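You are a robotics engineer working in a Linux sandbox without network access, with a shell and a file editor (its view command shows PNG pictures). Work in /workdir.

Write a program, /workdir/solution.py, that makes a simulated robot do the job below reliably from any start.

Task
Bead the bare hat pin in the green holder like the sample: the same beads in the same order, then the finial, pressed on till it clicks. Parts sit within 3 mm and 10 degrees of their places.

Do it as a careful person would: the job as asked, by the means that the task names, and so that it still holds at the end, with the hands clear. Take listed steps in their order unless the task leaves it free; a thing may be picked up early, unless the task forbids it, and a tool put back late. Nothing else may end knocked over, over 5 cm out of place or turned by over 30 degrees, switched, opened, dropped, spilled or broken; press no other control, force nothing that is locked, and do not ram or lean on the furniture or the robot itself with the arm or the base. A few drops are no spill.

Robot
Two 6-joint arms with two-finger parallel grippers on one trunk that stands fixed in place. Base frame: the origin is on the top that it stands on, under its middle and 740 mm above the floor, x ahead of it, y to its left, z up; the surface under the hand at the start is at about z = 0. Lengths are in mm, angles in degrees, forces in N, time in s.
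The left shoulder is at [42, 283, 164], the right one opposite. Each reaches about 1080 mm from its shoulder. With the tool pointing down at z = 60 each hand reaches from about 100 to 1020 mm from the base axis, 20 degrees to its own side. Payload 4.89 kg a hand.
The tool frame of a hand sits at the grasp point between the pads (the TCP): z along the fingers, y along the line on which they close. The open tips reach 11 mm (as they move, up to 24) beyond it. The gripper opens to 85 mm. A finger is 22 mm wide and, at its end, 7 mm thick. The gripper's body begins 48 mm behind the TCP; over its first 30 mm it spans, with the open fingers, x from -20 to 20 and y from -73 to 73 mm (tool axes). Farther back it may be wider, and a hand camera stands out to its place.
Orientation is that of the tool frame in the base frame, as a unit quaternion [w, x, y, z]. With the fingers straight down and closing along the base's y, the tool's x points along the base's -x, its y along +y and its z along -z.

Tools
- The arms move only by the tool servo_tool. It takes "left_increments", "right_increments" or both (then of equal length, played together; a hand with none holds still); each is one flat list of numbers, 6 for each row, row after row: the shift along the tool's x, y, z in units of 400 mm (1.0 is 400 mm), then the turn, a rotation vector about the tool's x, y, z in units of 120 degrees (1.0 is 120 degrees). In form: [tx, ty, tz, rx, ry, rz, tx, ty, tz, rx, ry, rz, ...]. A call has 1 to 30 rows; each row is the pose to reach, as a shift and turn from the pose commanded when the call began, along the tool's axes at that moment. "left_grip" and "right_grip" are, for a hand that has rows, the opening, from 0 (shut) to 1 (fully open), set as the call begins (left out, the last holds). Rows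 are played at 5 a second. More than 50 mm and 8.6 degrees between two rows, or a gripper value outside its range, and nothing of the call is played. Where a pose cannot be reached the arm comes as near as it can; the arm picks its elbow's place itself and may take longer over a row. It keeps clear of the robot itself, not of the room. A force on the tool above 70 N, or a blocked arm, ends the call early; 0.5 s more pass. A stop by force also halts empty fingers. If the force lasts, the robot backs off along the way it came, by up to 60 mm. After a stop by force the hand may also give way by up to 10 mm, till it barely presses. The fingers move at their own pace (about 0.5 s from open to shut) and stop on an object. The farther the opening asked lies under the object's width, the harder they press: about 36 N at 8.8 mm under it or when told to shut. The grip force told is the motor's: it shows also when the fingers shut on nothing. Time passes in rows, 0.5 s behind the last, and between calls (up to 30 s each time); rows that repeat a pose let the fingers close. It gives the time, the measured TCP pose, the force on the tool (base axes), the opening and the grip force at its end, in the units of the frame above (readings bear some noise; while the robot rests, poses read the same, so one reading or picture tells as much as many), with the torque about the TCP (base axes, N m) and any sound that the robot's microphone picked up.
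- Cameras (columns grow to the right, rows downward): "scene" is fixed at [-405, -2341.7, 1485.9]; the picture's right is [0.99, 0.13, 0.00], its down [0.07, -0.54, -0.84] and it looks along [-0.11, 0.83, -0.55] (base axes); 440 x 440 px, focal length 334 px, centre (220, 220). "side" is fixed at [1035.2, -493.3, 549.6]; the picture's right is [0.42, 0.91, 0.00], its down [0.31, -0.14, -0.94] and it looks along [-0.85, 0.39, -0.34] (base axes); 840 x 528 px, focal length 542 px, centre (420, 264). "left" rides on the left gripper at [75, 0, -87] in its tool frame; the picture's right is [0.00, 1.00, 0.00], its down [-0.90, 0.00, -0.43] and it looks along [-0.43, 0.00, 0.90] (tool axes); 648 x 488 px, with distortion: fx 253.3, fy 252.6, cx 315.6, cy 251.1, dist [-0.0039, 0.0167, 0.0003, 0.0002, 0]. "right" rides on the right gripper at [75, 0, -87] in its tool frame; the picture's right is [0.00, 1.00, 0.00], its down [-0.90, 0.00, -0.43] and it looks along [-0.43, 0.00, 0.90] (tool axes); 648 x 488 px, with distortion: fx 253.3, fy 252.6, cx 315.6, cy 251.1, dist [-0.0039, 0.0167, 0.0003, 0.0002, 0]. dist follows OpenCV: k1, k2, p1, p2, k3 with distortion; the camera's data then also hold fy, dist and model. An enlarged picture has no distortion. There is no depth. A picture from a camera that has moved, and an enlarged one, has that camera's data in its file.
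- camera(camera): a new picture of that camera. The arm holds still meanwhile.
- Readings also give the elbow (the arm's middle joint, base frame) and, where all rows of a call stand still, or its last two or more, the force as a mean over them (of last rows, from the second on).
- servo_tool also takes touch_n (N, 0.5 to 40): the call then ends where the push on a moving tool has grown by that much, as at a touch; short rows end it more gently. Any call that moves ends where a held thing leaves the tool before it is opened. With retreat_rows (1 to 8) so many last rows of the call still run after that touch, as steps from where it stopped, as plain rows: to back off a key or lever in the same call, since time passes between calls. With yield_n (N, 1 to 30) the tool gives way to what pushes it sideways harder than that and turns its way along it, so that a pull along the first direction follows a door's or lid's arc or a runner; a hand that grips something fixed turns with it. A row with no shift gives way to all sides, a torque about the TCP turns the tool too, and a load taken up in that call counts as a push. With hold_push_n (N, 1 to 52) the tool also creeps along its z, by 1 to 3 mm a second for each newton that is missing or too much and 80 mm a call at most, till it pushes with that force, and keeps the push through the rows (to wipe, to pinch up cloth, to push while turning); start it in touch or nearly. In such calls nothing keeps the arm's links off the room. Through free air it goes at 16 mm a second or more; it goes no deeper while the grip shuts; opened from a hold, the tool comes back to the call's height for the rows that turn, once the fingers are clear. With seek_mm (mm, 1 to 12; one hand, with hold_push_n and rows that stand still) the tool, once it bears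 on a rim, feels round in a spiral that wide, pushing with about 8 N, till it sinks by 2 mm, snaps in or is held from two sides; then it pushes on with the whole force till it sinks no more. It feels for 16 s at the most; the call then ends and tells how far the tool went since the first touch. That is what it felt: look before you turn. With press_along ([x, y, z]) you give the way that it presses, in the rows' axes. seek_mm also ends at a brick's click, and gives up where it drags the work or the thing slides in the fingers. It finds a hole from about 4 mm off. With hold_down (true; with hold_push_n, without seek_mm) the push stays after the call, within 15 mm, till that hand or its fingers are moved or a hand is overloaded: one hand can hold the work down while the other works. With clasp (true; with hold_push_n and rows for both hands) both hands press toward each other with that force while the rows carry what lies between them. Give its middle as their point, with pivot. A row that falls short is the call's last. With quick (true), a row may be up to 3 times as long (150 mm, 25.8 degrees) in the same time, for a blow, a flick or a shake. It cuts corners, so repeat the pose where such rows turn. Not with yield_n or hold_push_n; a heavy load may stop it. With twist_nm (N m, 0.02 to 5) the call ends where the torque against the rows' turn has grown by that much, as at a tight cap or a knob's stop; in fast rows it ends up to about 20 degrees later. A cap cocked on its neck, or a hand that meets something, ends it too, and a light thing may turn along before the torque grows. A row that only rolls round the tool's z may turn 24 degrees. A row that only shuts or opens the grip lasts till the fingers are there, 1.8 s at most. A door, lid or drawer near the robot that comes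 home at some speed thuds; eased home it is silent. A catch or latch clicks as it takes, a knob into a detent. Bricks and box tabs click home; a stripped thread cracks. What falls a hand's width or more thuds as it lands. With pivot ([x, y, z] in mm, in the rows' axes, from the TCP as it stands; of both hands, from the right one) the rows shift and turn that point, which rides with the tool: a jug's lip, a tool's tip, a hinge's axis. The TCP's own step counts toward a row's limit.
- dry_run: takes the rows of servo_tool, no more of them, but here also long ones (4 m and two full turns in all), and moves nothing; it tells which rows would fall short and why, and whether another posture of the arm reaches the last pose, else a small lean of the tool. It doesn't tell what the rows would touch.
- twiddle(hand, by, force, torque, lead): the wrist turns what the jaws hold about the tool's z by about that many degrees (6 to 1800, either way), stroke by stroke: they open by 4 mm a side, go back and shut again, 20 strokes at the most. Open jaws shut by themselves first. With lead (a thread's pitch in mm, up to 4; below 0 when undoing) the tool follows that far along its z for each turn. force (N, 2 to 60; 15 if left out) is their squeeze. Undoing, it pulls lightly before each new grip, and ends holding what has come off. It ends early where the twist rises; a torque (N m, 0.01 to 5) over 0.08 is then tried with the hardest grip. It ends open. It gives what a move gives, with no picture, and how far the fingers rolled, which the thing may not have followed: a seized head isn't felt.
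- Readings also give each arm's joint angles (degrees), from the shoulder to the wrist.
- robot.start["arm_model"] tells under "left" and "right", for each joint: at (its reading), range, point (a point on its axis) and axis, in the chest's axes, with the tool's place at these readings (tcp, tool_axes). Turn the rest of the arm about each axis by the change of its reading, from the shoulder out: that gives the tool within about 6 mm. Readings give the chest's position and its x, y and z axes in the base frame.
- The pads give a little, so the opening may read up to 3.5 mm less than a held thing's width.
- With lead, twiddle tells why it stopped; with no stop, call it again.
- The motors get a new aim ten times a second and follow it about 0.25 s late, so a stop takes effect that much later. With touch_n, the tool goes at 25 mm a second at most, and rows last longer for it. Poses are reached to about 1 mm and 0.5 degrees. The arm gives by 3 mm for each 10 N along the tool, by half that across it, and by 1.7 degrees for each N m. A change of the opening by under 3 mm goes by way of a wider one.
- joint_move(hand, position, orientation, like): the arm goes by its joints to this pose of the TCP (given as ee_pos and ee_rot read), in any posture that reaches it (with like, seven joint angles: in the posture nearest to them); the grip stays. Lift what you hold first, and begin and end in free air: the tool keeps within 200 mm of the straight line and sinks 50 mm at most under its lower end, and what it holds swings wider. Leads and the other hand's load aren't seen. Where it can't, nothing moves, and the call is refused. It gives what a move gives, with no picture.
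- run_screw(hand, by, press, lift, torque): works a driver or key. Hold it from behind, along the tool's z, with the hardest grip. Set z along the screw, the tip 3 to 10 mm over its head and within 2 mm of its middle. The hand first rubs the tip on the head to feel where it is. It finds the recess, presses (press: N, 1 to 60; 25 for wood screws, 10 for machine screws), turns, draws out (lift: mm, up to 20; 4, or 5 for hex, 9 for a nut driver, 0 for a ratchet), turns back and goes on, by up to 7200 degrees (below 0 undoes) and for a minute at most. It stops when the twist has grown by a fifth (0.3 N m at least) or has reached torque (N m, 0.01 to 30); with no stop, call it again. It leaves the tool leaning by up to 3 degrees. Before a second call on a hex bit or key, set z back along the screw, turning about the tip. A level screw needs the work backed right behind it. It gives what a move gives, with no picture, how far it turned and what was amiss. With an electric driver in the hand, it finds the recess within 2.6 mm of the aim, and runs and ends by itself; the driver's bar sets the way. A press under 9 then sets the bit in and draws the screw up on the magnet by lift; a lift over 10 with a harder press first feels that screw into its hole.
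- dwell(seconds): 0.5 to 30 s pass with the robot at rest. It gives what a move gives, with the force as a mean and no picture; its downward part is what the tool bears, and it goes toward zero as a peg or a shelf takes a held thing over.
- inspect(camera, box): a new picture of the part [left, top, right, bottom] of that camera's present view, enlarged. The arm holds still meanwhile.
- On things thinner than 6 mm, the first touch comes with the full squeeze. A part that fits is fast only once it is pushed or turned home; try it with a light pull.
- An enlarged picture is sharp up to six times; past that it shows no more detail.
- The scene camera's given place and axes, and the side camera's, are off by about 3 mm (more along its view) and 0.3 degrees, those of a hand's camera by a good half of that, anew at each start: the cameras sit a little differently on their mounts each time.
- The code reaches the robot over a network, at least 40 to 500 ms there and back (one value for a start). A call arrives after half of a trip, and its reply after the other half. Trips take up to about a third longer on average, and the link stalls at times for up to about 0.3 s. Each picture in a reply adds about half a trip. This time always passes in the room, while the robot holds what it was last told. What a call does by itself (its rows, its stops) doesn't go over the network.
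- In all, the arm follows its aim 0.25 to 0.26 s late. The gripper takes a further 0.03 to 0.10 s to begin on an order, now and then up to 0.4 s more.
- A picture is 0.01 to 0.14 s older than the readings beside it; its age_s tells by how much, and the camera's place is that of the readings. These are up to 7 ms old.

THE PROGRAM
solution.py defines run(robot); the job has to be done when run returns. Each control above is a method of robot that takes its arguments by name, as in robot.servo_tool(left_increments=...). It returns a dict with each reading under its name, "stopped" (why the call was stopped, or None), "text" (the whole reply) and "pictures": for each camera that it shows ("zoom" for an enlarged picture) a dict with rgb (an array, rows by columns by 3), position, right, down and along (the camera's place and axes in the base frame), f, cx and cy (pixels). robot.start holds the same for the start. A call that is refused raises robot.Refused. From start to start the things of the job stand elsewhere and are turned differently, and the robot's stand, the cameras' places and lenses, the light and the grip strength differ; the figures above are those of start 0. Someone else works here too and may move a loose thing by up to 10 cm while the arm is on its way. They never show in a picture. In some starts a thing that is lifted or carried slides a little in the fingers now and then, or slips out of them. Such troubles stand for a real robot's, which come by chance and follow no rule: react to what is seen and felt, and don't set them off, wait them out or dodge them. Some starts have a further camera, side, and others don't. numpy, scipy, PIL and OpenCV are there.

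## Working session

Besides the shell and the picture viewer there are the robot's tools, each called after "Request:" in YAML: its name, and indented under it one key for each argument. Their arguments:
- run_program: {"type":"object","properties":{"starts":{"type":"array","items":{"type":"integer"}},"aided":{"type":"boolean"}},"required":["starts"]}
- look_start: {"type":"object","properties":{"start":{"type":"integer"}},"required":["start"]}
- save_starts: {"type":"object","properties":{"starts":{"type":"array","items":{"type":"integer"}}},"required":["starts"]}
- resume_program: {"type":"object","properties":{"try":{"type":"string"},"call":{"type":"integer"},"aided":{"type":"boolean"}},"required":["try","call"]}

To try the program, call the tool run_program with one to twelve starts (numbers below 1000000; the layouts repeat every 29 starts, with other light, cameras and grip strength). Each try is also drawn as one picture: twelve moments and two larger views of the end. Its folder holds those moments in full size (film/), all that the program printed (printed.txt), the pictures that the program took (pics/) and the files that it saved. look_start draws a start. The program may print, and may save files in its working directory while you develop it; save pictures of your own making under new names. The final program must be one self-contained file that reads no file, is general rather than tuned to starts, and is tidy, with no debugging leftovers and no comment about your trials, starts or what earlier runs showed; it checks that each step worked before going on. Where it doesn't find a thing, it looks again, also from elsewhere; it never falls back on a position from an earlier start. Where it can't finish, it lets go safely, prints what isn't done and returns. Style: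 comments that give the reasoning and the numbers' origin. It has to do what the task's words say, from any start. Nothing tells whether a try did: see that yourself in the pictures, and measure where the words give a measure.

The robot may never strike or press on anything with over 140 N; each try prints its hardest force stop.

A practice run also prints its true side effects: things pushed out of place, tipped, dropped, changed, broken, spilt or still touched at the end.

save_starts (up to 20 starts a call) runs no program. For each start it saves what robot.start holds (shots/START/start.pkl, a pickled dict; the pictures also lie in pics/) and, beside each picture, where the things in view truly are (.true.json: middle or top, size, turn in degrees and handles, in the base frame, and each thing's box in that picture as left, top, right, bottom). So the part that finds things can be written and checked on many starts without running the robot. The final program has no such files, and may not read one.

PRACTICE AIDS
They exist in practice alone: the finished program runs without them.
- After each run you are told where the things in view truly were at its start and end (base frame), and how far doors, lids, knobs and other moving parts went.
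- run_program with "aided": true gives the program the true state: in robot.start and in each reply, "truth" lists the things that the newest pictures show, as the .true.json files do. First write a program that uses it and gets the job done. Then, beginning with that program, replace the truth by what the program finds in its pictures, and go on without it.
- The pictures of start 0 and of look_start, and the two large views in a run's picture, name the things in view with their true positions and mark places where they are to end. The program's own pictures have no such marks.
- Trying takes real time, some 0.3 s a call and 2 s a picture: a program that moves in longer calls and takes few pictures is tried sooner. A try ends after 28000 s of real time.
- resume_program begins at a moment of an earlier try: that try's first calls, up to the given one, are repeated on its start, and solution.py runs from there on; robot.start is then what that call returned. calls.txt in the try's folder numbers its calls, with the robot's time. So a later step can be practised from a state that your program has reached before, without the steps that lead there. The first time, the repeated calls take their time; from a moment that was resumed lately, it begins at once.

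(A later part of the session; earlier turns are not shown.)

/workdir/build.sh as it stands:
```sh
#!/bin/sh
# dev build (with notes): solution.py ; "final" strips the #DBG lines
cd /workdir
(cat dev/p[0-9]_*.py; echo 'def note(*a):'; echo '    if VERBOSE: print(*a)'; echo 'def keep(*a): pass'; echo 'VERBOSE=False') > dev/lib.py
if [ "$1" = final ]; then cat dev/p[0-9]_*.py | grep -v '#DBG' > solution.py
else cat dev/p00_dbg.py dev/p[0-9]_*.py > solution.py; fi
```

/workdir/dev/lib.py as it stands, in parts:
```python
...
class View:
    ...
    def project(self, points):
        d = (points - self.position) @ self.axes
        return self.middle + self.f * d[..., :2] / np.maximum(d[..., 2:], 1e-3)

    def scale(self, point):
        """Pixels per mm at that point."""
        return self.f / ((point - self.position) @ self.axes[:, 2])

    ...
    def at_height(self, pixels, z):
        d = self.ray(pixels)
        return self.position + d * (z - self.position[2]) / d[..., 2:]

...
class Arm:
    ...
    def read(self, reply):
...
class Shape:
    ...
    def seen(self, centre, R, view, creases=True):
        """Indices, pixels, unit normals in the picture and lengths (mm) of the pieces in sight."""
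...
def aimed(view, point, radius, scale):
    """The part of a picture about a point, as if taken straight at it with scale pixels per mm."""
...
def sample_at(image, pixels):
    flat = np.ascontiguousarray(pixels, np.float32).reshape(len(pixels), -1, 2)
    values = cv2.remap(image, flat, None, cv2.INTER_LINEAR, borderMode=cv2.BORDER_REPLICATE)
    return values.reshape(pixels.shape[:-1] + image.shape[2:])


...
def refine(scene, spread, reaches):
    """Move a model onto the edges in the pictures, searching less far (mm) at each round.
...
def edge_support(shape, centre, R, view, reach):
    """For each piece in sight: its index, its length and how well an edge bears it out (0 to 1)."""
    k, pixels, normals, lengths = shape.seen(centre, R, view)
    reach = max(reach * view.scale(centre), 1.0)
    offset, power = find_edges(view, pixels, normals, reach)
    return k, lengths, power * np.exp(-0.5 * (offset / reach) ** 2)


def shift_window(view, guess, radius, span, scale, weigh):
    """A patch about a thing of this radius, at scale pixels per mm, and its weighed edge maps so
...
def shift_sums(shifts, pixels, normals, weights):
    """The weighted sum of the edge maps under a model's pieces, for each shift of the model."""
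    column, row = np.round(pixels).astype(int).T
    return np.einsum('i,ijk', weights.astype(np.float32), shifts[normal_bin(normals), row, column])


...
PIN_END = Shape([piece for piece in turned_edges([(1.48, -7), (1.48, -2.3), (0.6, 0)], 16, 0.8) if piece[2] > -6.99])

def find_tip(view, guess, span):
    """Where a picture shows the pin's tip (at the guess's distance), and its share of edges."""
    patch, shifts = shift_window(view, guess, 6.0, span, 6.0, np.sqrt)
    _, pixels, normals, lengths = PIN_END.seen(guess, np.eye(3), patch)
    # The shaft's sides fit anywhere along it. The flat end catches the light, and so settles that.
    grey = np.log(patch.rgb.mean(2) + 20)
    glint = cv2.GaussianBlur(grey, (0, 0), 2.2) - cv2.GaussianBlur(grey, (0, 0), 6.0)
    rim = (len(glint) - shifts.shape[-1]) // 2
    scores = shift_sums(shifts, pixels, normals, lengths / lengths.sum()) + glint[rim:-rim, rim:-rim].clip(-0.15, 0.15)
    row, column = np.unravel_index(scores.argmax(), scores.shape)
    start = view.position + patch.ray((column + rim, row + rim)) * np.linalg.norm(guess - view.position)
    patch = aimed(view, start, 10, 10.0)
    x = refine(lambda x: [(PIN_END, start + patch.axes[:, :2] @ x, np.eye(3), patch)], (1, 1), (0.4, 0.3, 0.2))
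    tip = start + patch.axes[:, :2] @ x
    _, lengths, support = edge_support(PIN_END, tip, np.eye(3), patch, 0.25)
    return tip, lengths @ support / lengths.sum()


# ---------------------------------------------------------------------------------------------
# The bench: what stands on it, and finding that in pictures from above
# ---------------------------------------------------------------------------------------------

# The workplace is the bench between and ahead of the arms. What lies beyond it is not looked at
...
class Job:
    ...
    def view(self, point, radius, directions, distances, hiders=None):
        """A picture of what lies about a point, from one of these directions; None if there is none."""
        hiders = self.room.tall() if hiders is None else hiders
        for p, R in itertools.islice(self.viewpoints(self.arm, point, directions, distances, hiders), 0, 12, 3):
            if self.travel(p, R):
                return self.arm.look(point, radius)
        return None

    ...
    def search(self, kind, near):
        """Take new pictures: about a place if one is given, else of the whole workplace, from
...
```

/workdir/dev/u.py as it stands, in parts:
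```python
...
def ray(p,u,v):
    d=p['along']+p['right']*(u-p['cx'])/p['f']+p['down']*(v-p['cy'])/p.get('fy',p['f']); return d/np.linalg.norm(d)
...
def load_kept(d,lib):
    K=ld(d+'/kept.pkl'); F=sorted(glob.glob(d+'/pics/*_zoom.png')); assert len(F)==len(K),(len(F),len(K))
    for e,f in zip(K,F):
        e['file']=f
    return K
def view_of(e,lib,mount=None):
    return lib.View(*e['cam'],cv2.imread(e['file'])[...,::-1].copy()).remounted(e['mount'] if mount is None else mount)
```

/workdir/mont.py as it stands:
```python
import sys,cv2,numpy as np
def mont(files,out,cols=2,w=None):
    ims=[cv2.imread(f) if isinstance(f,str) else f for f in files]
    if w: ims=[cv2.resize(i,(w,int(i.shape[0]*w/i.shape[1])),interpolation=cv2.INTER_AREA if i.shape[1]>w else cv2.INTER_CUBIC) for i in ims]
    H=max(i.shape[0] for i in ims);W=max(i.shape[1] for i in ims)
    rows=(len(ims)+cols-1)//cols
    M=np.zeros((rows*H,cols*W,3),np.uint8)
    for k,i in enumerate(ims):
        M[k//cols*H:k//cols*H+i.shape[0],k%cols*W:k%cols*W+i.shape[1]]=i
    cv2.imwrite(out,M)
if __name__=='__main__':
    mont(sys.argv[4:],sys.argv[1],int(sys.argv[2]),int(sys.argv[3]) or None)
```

View /tmp/m.png

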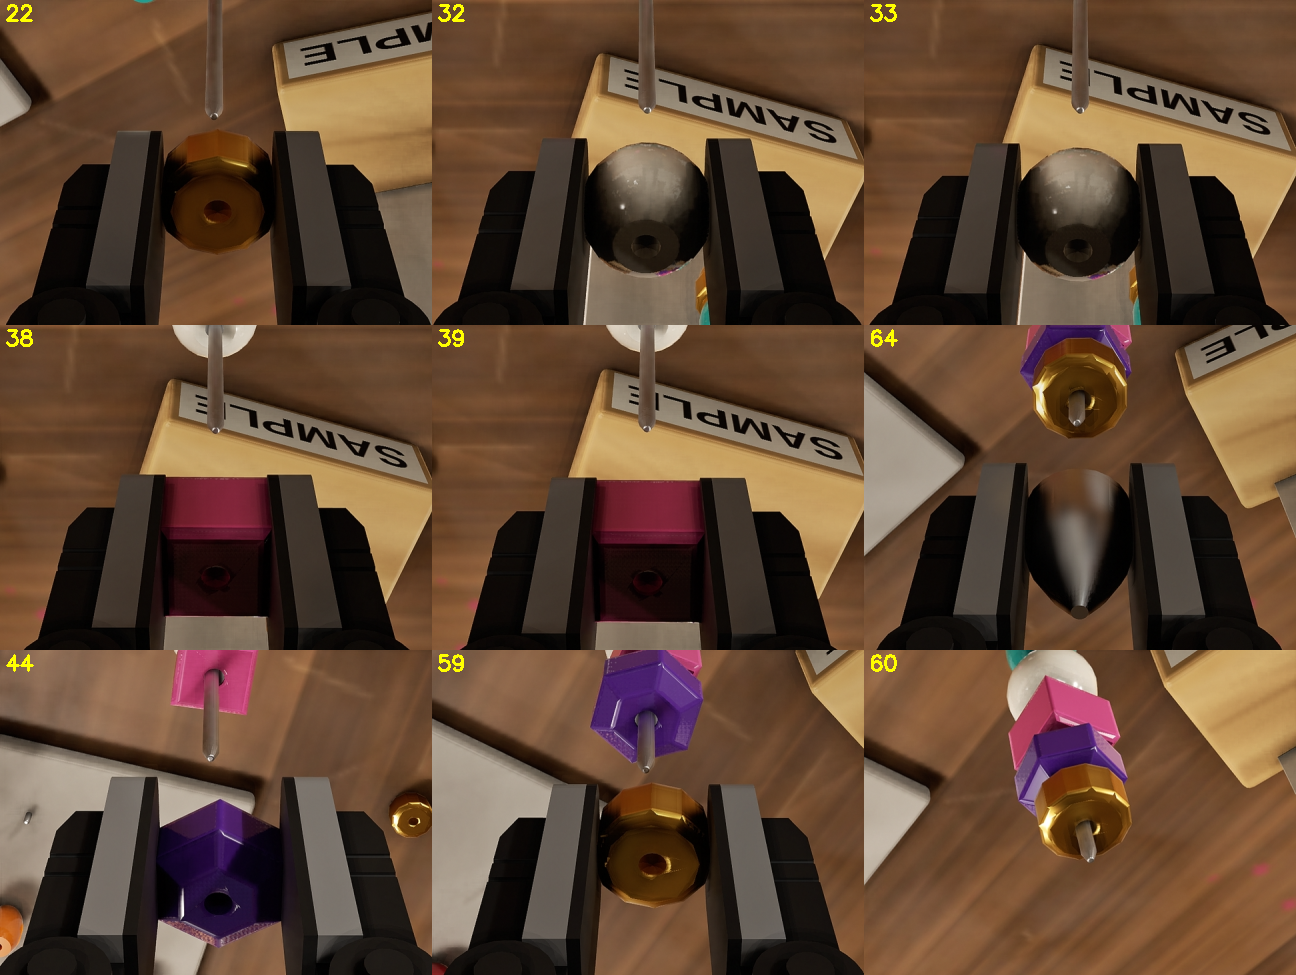

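```bash
cd /workdir && cat > dev/ed.py <<'EOF'
def sub(path, a, b, n=1):
    path='/workdir/dev/'+path
    s=open(path).read()
    assert s.count(a)>=1, (path, a)
    open(path,'w').write(s.replace(a,b) if n==0 else s.replace(a,b,n))
def between(path, a, b, new):
    path='/workdir/dev/'+path
    s=open(path).read()
    i=s.index(a); j=s.index(b,i+1) if b else len(s)
    open(path,'w').write(s[:i]+new+s[j:])
EOF
cd dev && python3 - <<'EOF'
from ed import *
between('p3_parts.py', 'def find_tip(', None, '''def find_tip(view, guess, span):
    """Where a picture shows the pin's tip (at the guess's distance), and its share of edges."""
    patch, shifts = shift_window(view, guess, 6.0, span, 6.0, np.sqrt)
    _, pixels, normals, lengths = PIN_END.seen(guess, np.eye(3), patch)
    # The shaft's sides fit anywhere along it. The flat end catches the light, and so settles that.
    grey = np.log(patch.rgb.mean(2) + 20)
    glint = (cv2.GaussianBlur(grey, (0, 0), 2.2) - cv2.GaussianBlur(grey, (0, 0), 6.0)).clip(-0.15, 0.15)
    rim = (len(glint) - shifts.shape[-1]) // 2
    scores = np.float32(shift_sums(shifts, pixels, normals, lengths / lengths.sum()) + glint[rim:-rim, rim:-rim])
    peaks = np.argwhere(scores == cv2.dilate(scores, np.ones((7, 7))))
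    fits = []
    for row, column in sorted(peaks, key=lambda peak: -scores[tuple(peak)])[:12]:     # lettering scores too
        start = view.position + patch.ray((column + rim, row + rim)) * np.linalg.norm(guess - view.position)
        close = aimed(view, start, 10, 10.0)
        across = close.axes[:, :2]
        x = refine(lambda x: [(PIN_END, start + across @ x, np.eye(3), close)], (1, 1), (0.4, 0.3, 0.2))
        tip = start + across @ x
        _, lengths, support = edge_support(PIN_END, tip, np.eye(3), close, 0.25)
        share = lengths @ support / lengths.sum()
        fits.append((share + sample_at(glint, patch.project(tip)[None])[0], tip, share))
    return max(fits, key=lambda fit: fit[0])[1:]
''')
EOF
cd .. && ./build.sh && cd dev && cat > ev_tip.py <<'EOF'
from u import *
import lib,re,time
for d in sys.argv[1:]:
    d='/workdir/runs/'+d; K=load_kept(d,lib)
    L=open(d+'/log.txt').read().split('\n')
    tip=None; pend=[]
    plate=[l for l in L if 'slab (90' in l][0]; tip=np.r_[[float(v) for v in re.search(r'\) \[(.*?)\]',plate).group(1).split()][:2],187]
    for k,l in enumerate(L):
        if '    tip ' in l: pend.append(int(l[1:].split()[0])-1)
        if 'calibrated' in l and not ('    tip ' in ''.join(L[k+1:k+5])):
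            x=np.array([float(v) for v in re.search(r'calibrated \w+ \[(.*?)\]',l).group(1).split()])
            out=[]
            for i in pend:
                v=view_of(K[i],lib); t,s=lib.find_tip(v,tip,10.)
                v2=view_of(K[i],lib,x[:6])
                out.append(f'{i+1}:{np.linalg.norm(v2.project(tip+x[6:])-v.project(t))/v.scale(tip):.2f}/{s:.2f}')
            print(d[-12:],' '.join(out)); pend=[]; tip=tip+x[6:]; out=[]
        if 'in hand' in l:
            i=int(l[1:].split()[0])-1; v=view_of(K[i],lib); t,s=lib.find_tip(v,tip,3.)
            print('    hand',i+1,v.at_height(v.project(t),tip[2])-tip,round(s,2))
EOF
OMP_NUM_THREADS=1 python3 ev_tip.py 014_start0 014_start1 014_start4
```

```text
s/014_start0 9:0.04/0.92 10:0.01/0.91 11:0.02/0.82 12:0.36/0.96 13:0.45/0.91 14:0.12/0.86 15:0.11/0.92 16:0.07/0.91 17:0.07/0.93 18:0.30/0.95 19:0.08/0.92 20:0.10/0.97 21:0.35/0.91 22:0.13/0.71 23:0.19/0.88 24:0.14/0.80
    hand 36 [-0.19  0.19  0.  ] 0.85
    hand 41 [-0.34 -0.36  0.  ] 0.93
    hand 46 [-0.34  0.    0.  ] 0.88
    hand 51 [-0.17 -0.24  0.  ] 0.88
    hand 56 [-0.28  0.25  0.  ] 0.93
s/014_start0 69:0.03/0.93 70:0.06/0.87 71:0.13/0.95 72:0.09/0.96 73:0.74/0.94 74:0.19/0.89 75:0.30/0.95 76:0.24/0.93 77:0.04/0.91 78:0.13/0.93 79:0.09/0.91 80:0.16/0.96 81:0.68/0.92 82:0.26/0.80 83:0.37/0.79 84:0.64/0.83
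    hand 101 [0.68 0.5  0.  ] 0.84
    hand 113 [ 0.22 -0.33  0.  ] 0.97
s/014_start1 9:0.14/0.77 10:0.09/0.81 11:0.04/0.84 12:0.14/0.87 13:0.12/0.89 14:0.11/0.92 15:0.17/0.94 16:0.42/0.75
    hand 22 [0.02 0.21 0.  ] 0.81
    hand 27 [-0.06  0.03  0.  ] 0.96
    hand 32 [-0.22 -0.39  0.  ] 0.96
    hand 33 [ 0.07 -0.22  0.  ] 0.96
    hand 38 [ 0.59 -0.42  0.  ] 0.95
    hand 39 [ 0.34 -0.44  0.  ] 0.93
    hand 44 [-0.01 -0.64  0.  ] 0.91
    hand 59 [ 0.   -0.01  0.  ] 0.82
    hand 64 [ 0.45 -0.53  0.  ] 0.98
    hand 65 [ 0.45 -0.49  0.  ] 0.98
    hand 66 [ 0.33 -0.53  0.  ] 0.97
    hand 67 [ 0.38 -0.49  0.  ] 0.97
s/014_start4 9:0.04/0.83 10:0.19/0.76 11:0.01/0.79 12:0.23/0.91 13:0.10/0.82 14:0.09/0.93 15:0.07/0.92 16:0.15/0.81
s/014_start4 28:0.08/0.85 29:0.19/0.84 30:0.12/0.89 31:0.18/0.94 32:0.20/0.82 33:0.13/0.88 34:0.10/0.89 35:0.21/0.82
    hand 51 [0.17 0.15 0.  ] 0.79
    hand 56 [-0.05 -0.14  0.  ] 0.93
    hand 61 [-0.14  0.19  0.  ] 0.95
    hand 66 [ 0.36 -0.01  0.  ] 0.73
    hand 71 [0.03 0.3  0.  ] 0.87
    hand 76 [-0.1  -0.35  0.  ] 0.93
    hand 88 [-0.37 -0.15  0.  ] 0.98
```

```bash
cd /workdir && grep -h 'play\|text' runs/014_start1/log.txt | tail -14 | cut -c1-420; grep -h 'stopped' runs/014_start*/log.txt | grep play | cut -c1-400
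```

```text
[65 84s]       play right 5 miss [ 0.09 -0.44 -0.15] [ 0.2  -0.22 -0.18] force [ 0.3  0.3 -0.3]   
[66 84s]       play right 3 miss [-0.39 -0.26 -0.43] [ 0.11 -0.12 -0.1 ] force [ 0.  -0.1  0.5]   
[66 84s]       play right 9 miss [-0.09 -0.06  8.87] [ 0.08 -0.08 -0.07] force [-0.5 -0.4  1.6] stopped in row 3 (right hand): the force on the tool changed by as much as was asked; the commanded pose now lies on the row's line, as far along as the tool got  
[66 84s]       text time: 499.5 | left_ee_pos: [-200.9, 656.9, 669.8] | left_ee_rot: [-0.003, 0.985, -0.175, 0.0] | left_force: [1.7, 0.3, 0.1] | left_wrist_torque: [0.01, 0.02, 0.0] | left_grip_width: 85.1 | left_finger_force: 0.2 | left_joint angles: [-160.4, 0.4, 0.0, 34.2, 34.6, 89.7, -0.6] | left_elbow: [59.8, 424.8, 590.0] | right_ee_pos: [254.1, -63.9, 211.9] | right_ee_rot: [-0.012, 0.384, 0.923, 0.01] | righ
[66 84s]       play right 3 miss [-0.19 -0.06 -0.13] [ 0.08 -0.08 -0.07] force [ 0.1 -0.5  0.2]   
[66 85s]       play right 5 miss [-0.25  0.22 -0.03] [-0.24  0.18 -0.17] force [ 0.6  0.  -0.2]   
[67 85s]       play right 4 miss [ 0.48 -0.13 -0.17] [-0.03  0.05 -0.1 ] force [0.4 0.2 0.2]   
[67 85s]       play right 9 miss [ 0.38 -0.13  1.43] [-0.02  0.04 -0.07] force [-0.7 -0.2  2. ]   snap
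[67 85s]       play right 10 miss [0.78 1.27 4.53] [-0.01  0.03 -0.05] force [-1.7 -0.4  0.4] stopped in row 10 (right hand): the force on the tool changed by as much as was asked; the commanded pose now lies on the row's line, as far along as the tool got  
[67 85s]       text time: 510.3 | left_ee_pos: [-200.9, 656.9, 669.8] | left_ee_rot: [-0.003, 0.985, -0.175, 0.0] | left_force: [-0.3, 0.0, -1.0] | left_mean force: [-0.11, -0.48, -0.44] | left_wrist_torque: [0.04, -0.01, -0.05] | left_grip_width: 85.1 | left_finger_force: 0.1 | left_joint angles: [-160.4, 0.4, 0.0, 34.2, 34.6, 89.7, -0.6] | left_elbow: [59.8, 424.8, 590.0] | right_ee_pos: [253.3, -60.8, 200.1] | rig
[67 85s]       play right 4 miss [ 0.72  1.29 -0.1 ] [-0.01  0.03 -0.05] force [-0.1  0.8  0.6]   
[67 85s]       play right 7 miss [ 1.04 -0.04 -0.57] [-0.    0.01 -0.01] force [ 0.1 -0.6  0.4]   
[67 85s]       play right 28 miss [ 0.13 -0.41 -1.1 ] [ 0.21 -0.26 -0.12] force [ 0.4 -0.1 -0.2]   
[67 85s]       play right 17 miss [ 0.75 -0.45  1.02] [-0.11 -0.02  0.04] force [-0.4  0.5 -0.2]   
[113 119s]       play left 10 miss [0.21 0.1  7.23] [-0.03 -0.01 -0.12] force [-0.4  0.   0.3] stopped in row 7 (left hand): the force on the tool changed by as much as was asked; the commanded pose now lies on the row's line, as far along as the tool got  snap
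[32 46s]       play right 9 miss [0.04 0.2  6.12] [0.1  0.21 0.09] force [-0.2 -0.2  0. ] stopped in row 5 (right hand): the force on the tool changed by as much as was asked; the commanded pose now lies on the row's line, as far along as the tool got  
[38 55s]       play right 9 miss [0.87 0.71 4.58] [ 0.   -0.08 -0.09] force [ 0.1 -0.7 -0.9] stopped in row 7 (right hand): the force on the tool changed by as much as was asked; the commanded pose now lies on the row's line, as far along as the tool got  
[64 82s]       play right 9 miss [-0.38  0.07  9.2 ] [0.03 0.08 0.28] force [0.3 0.  0.1] stopped in row 3 (right hand): the force on the tool changed by as much as was asked; the commanded pose now lies on the row's line, as far along as the tool got  
[65 83s]       play right 9 miss [0.98 0.29 9.16] [-0.12  0.01 -0.07] force [ 0.9 -0.2  0.6] stopped in row 3 (right hand): the force on the tool changed by as much as was asked; the commanded pose now lies on the row's line, as far along as the tool got  
[66 84s]       play right 9 miss [-0.09 -0.06  8.87] [ 0.08 -0.08 -0.07] force [-0.5 -0.4  1.6] stopped in row 3 (right hand): the force on the tool changed by as much as was asked; the commanded pose now lies on the row's line, as far along as the tool got  
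[67 85s]       play right 10 miss [0.78 1.27 4.53] [-0.01  0.03 -0.05] force [-1.7 -0.4  0.4] stopped in row 10 (right hand): the force on the tool changed by as much as was asked; the commanded pose now lies on the row's line, as far along as the tool got  
[88 105s]       play left 10 miss [-0.07 -0.98  7.11] [ 0.05 -0.12  0.07] force [0.3 1.4 1. ] stopped in row 7 (left hand): the force on the tool changed by as much as was asked; the commanded pose now lies on the row's line, as far along as the tool got  snap
```

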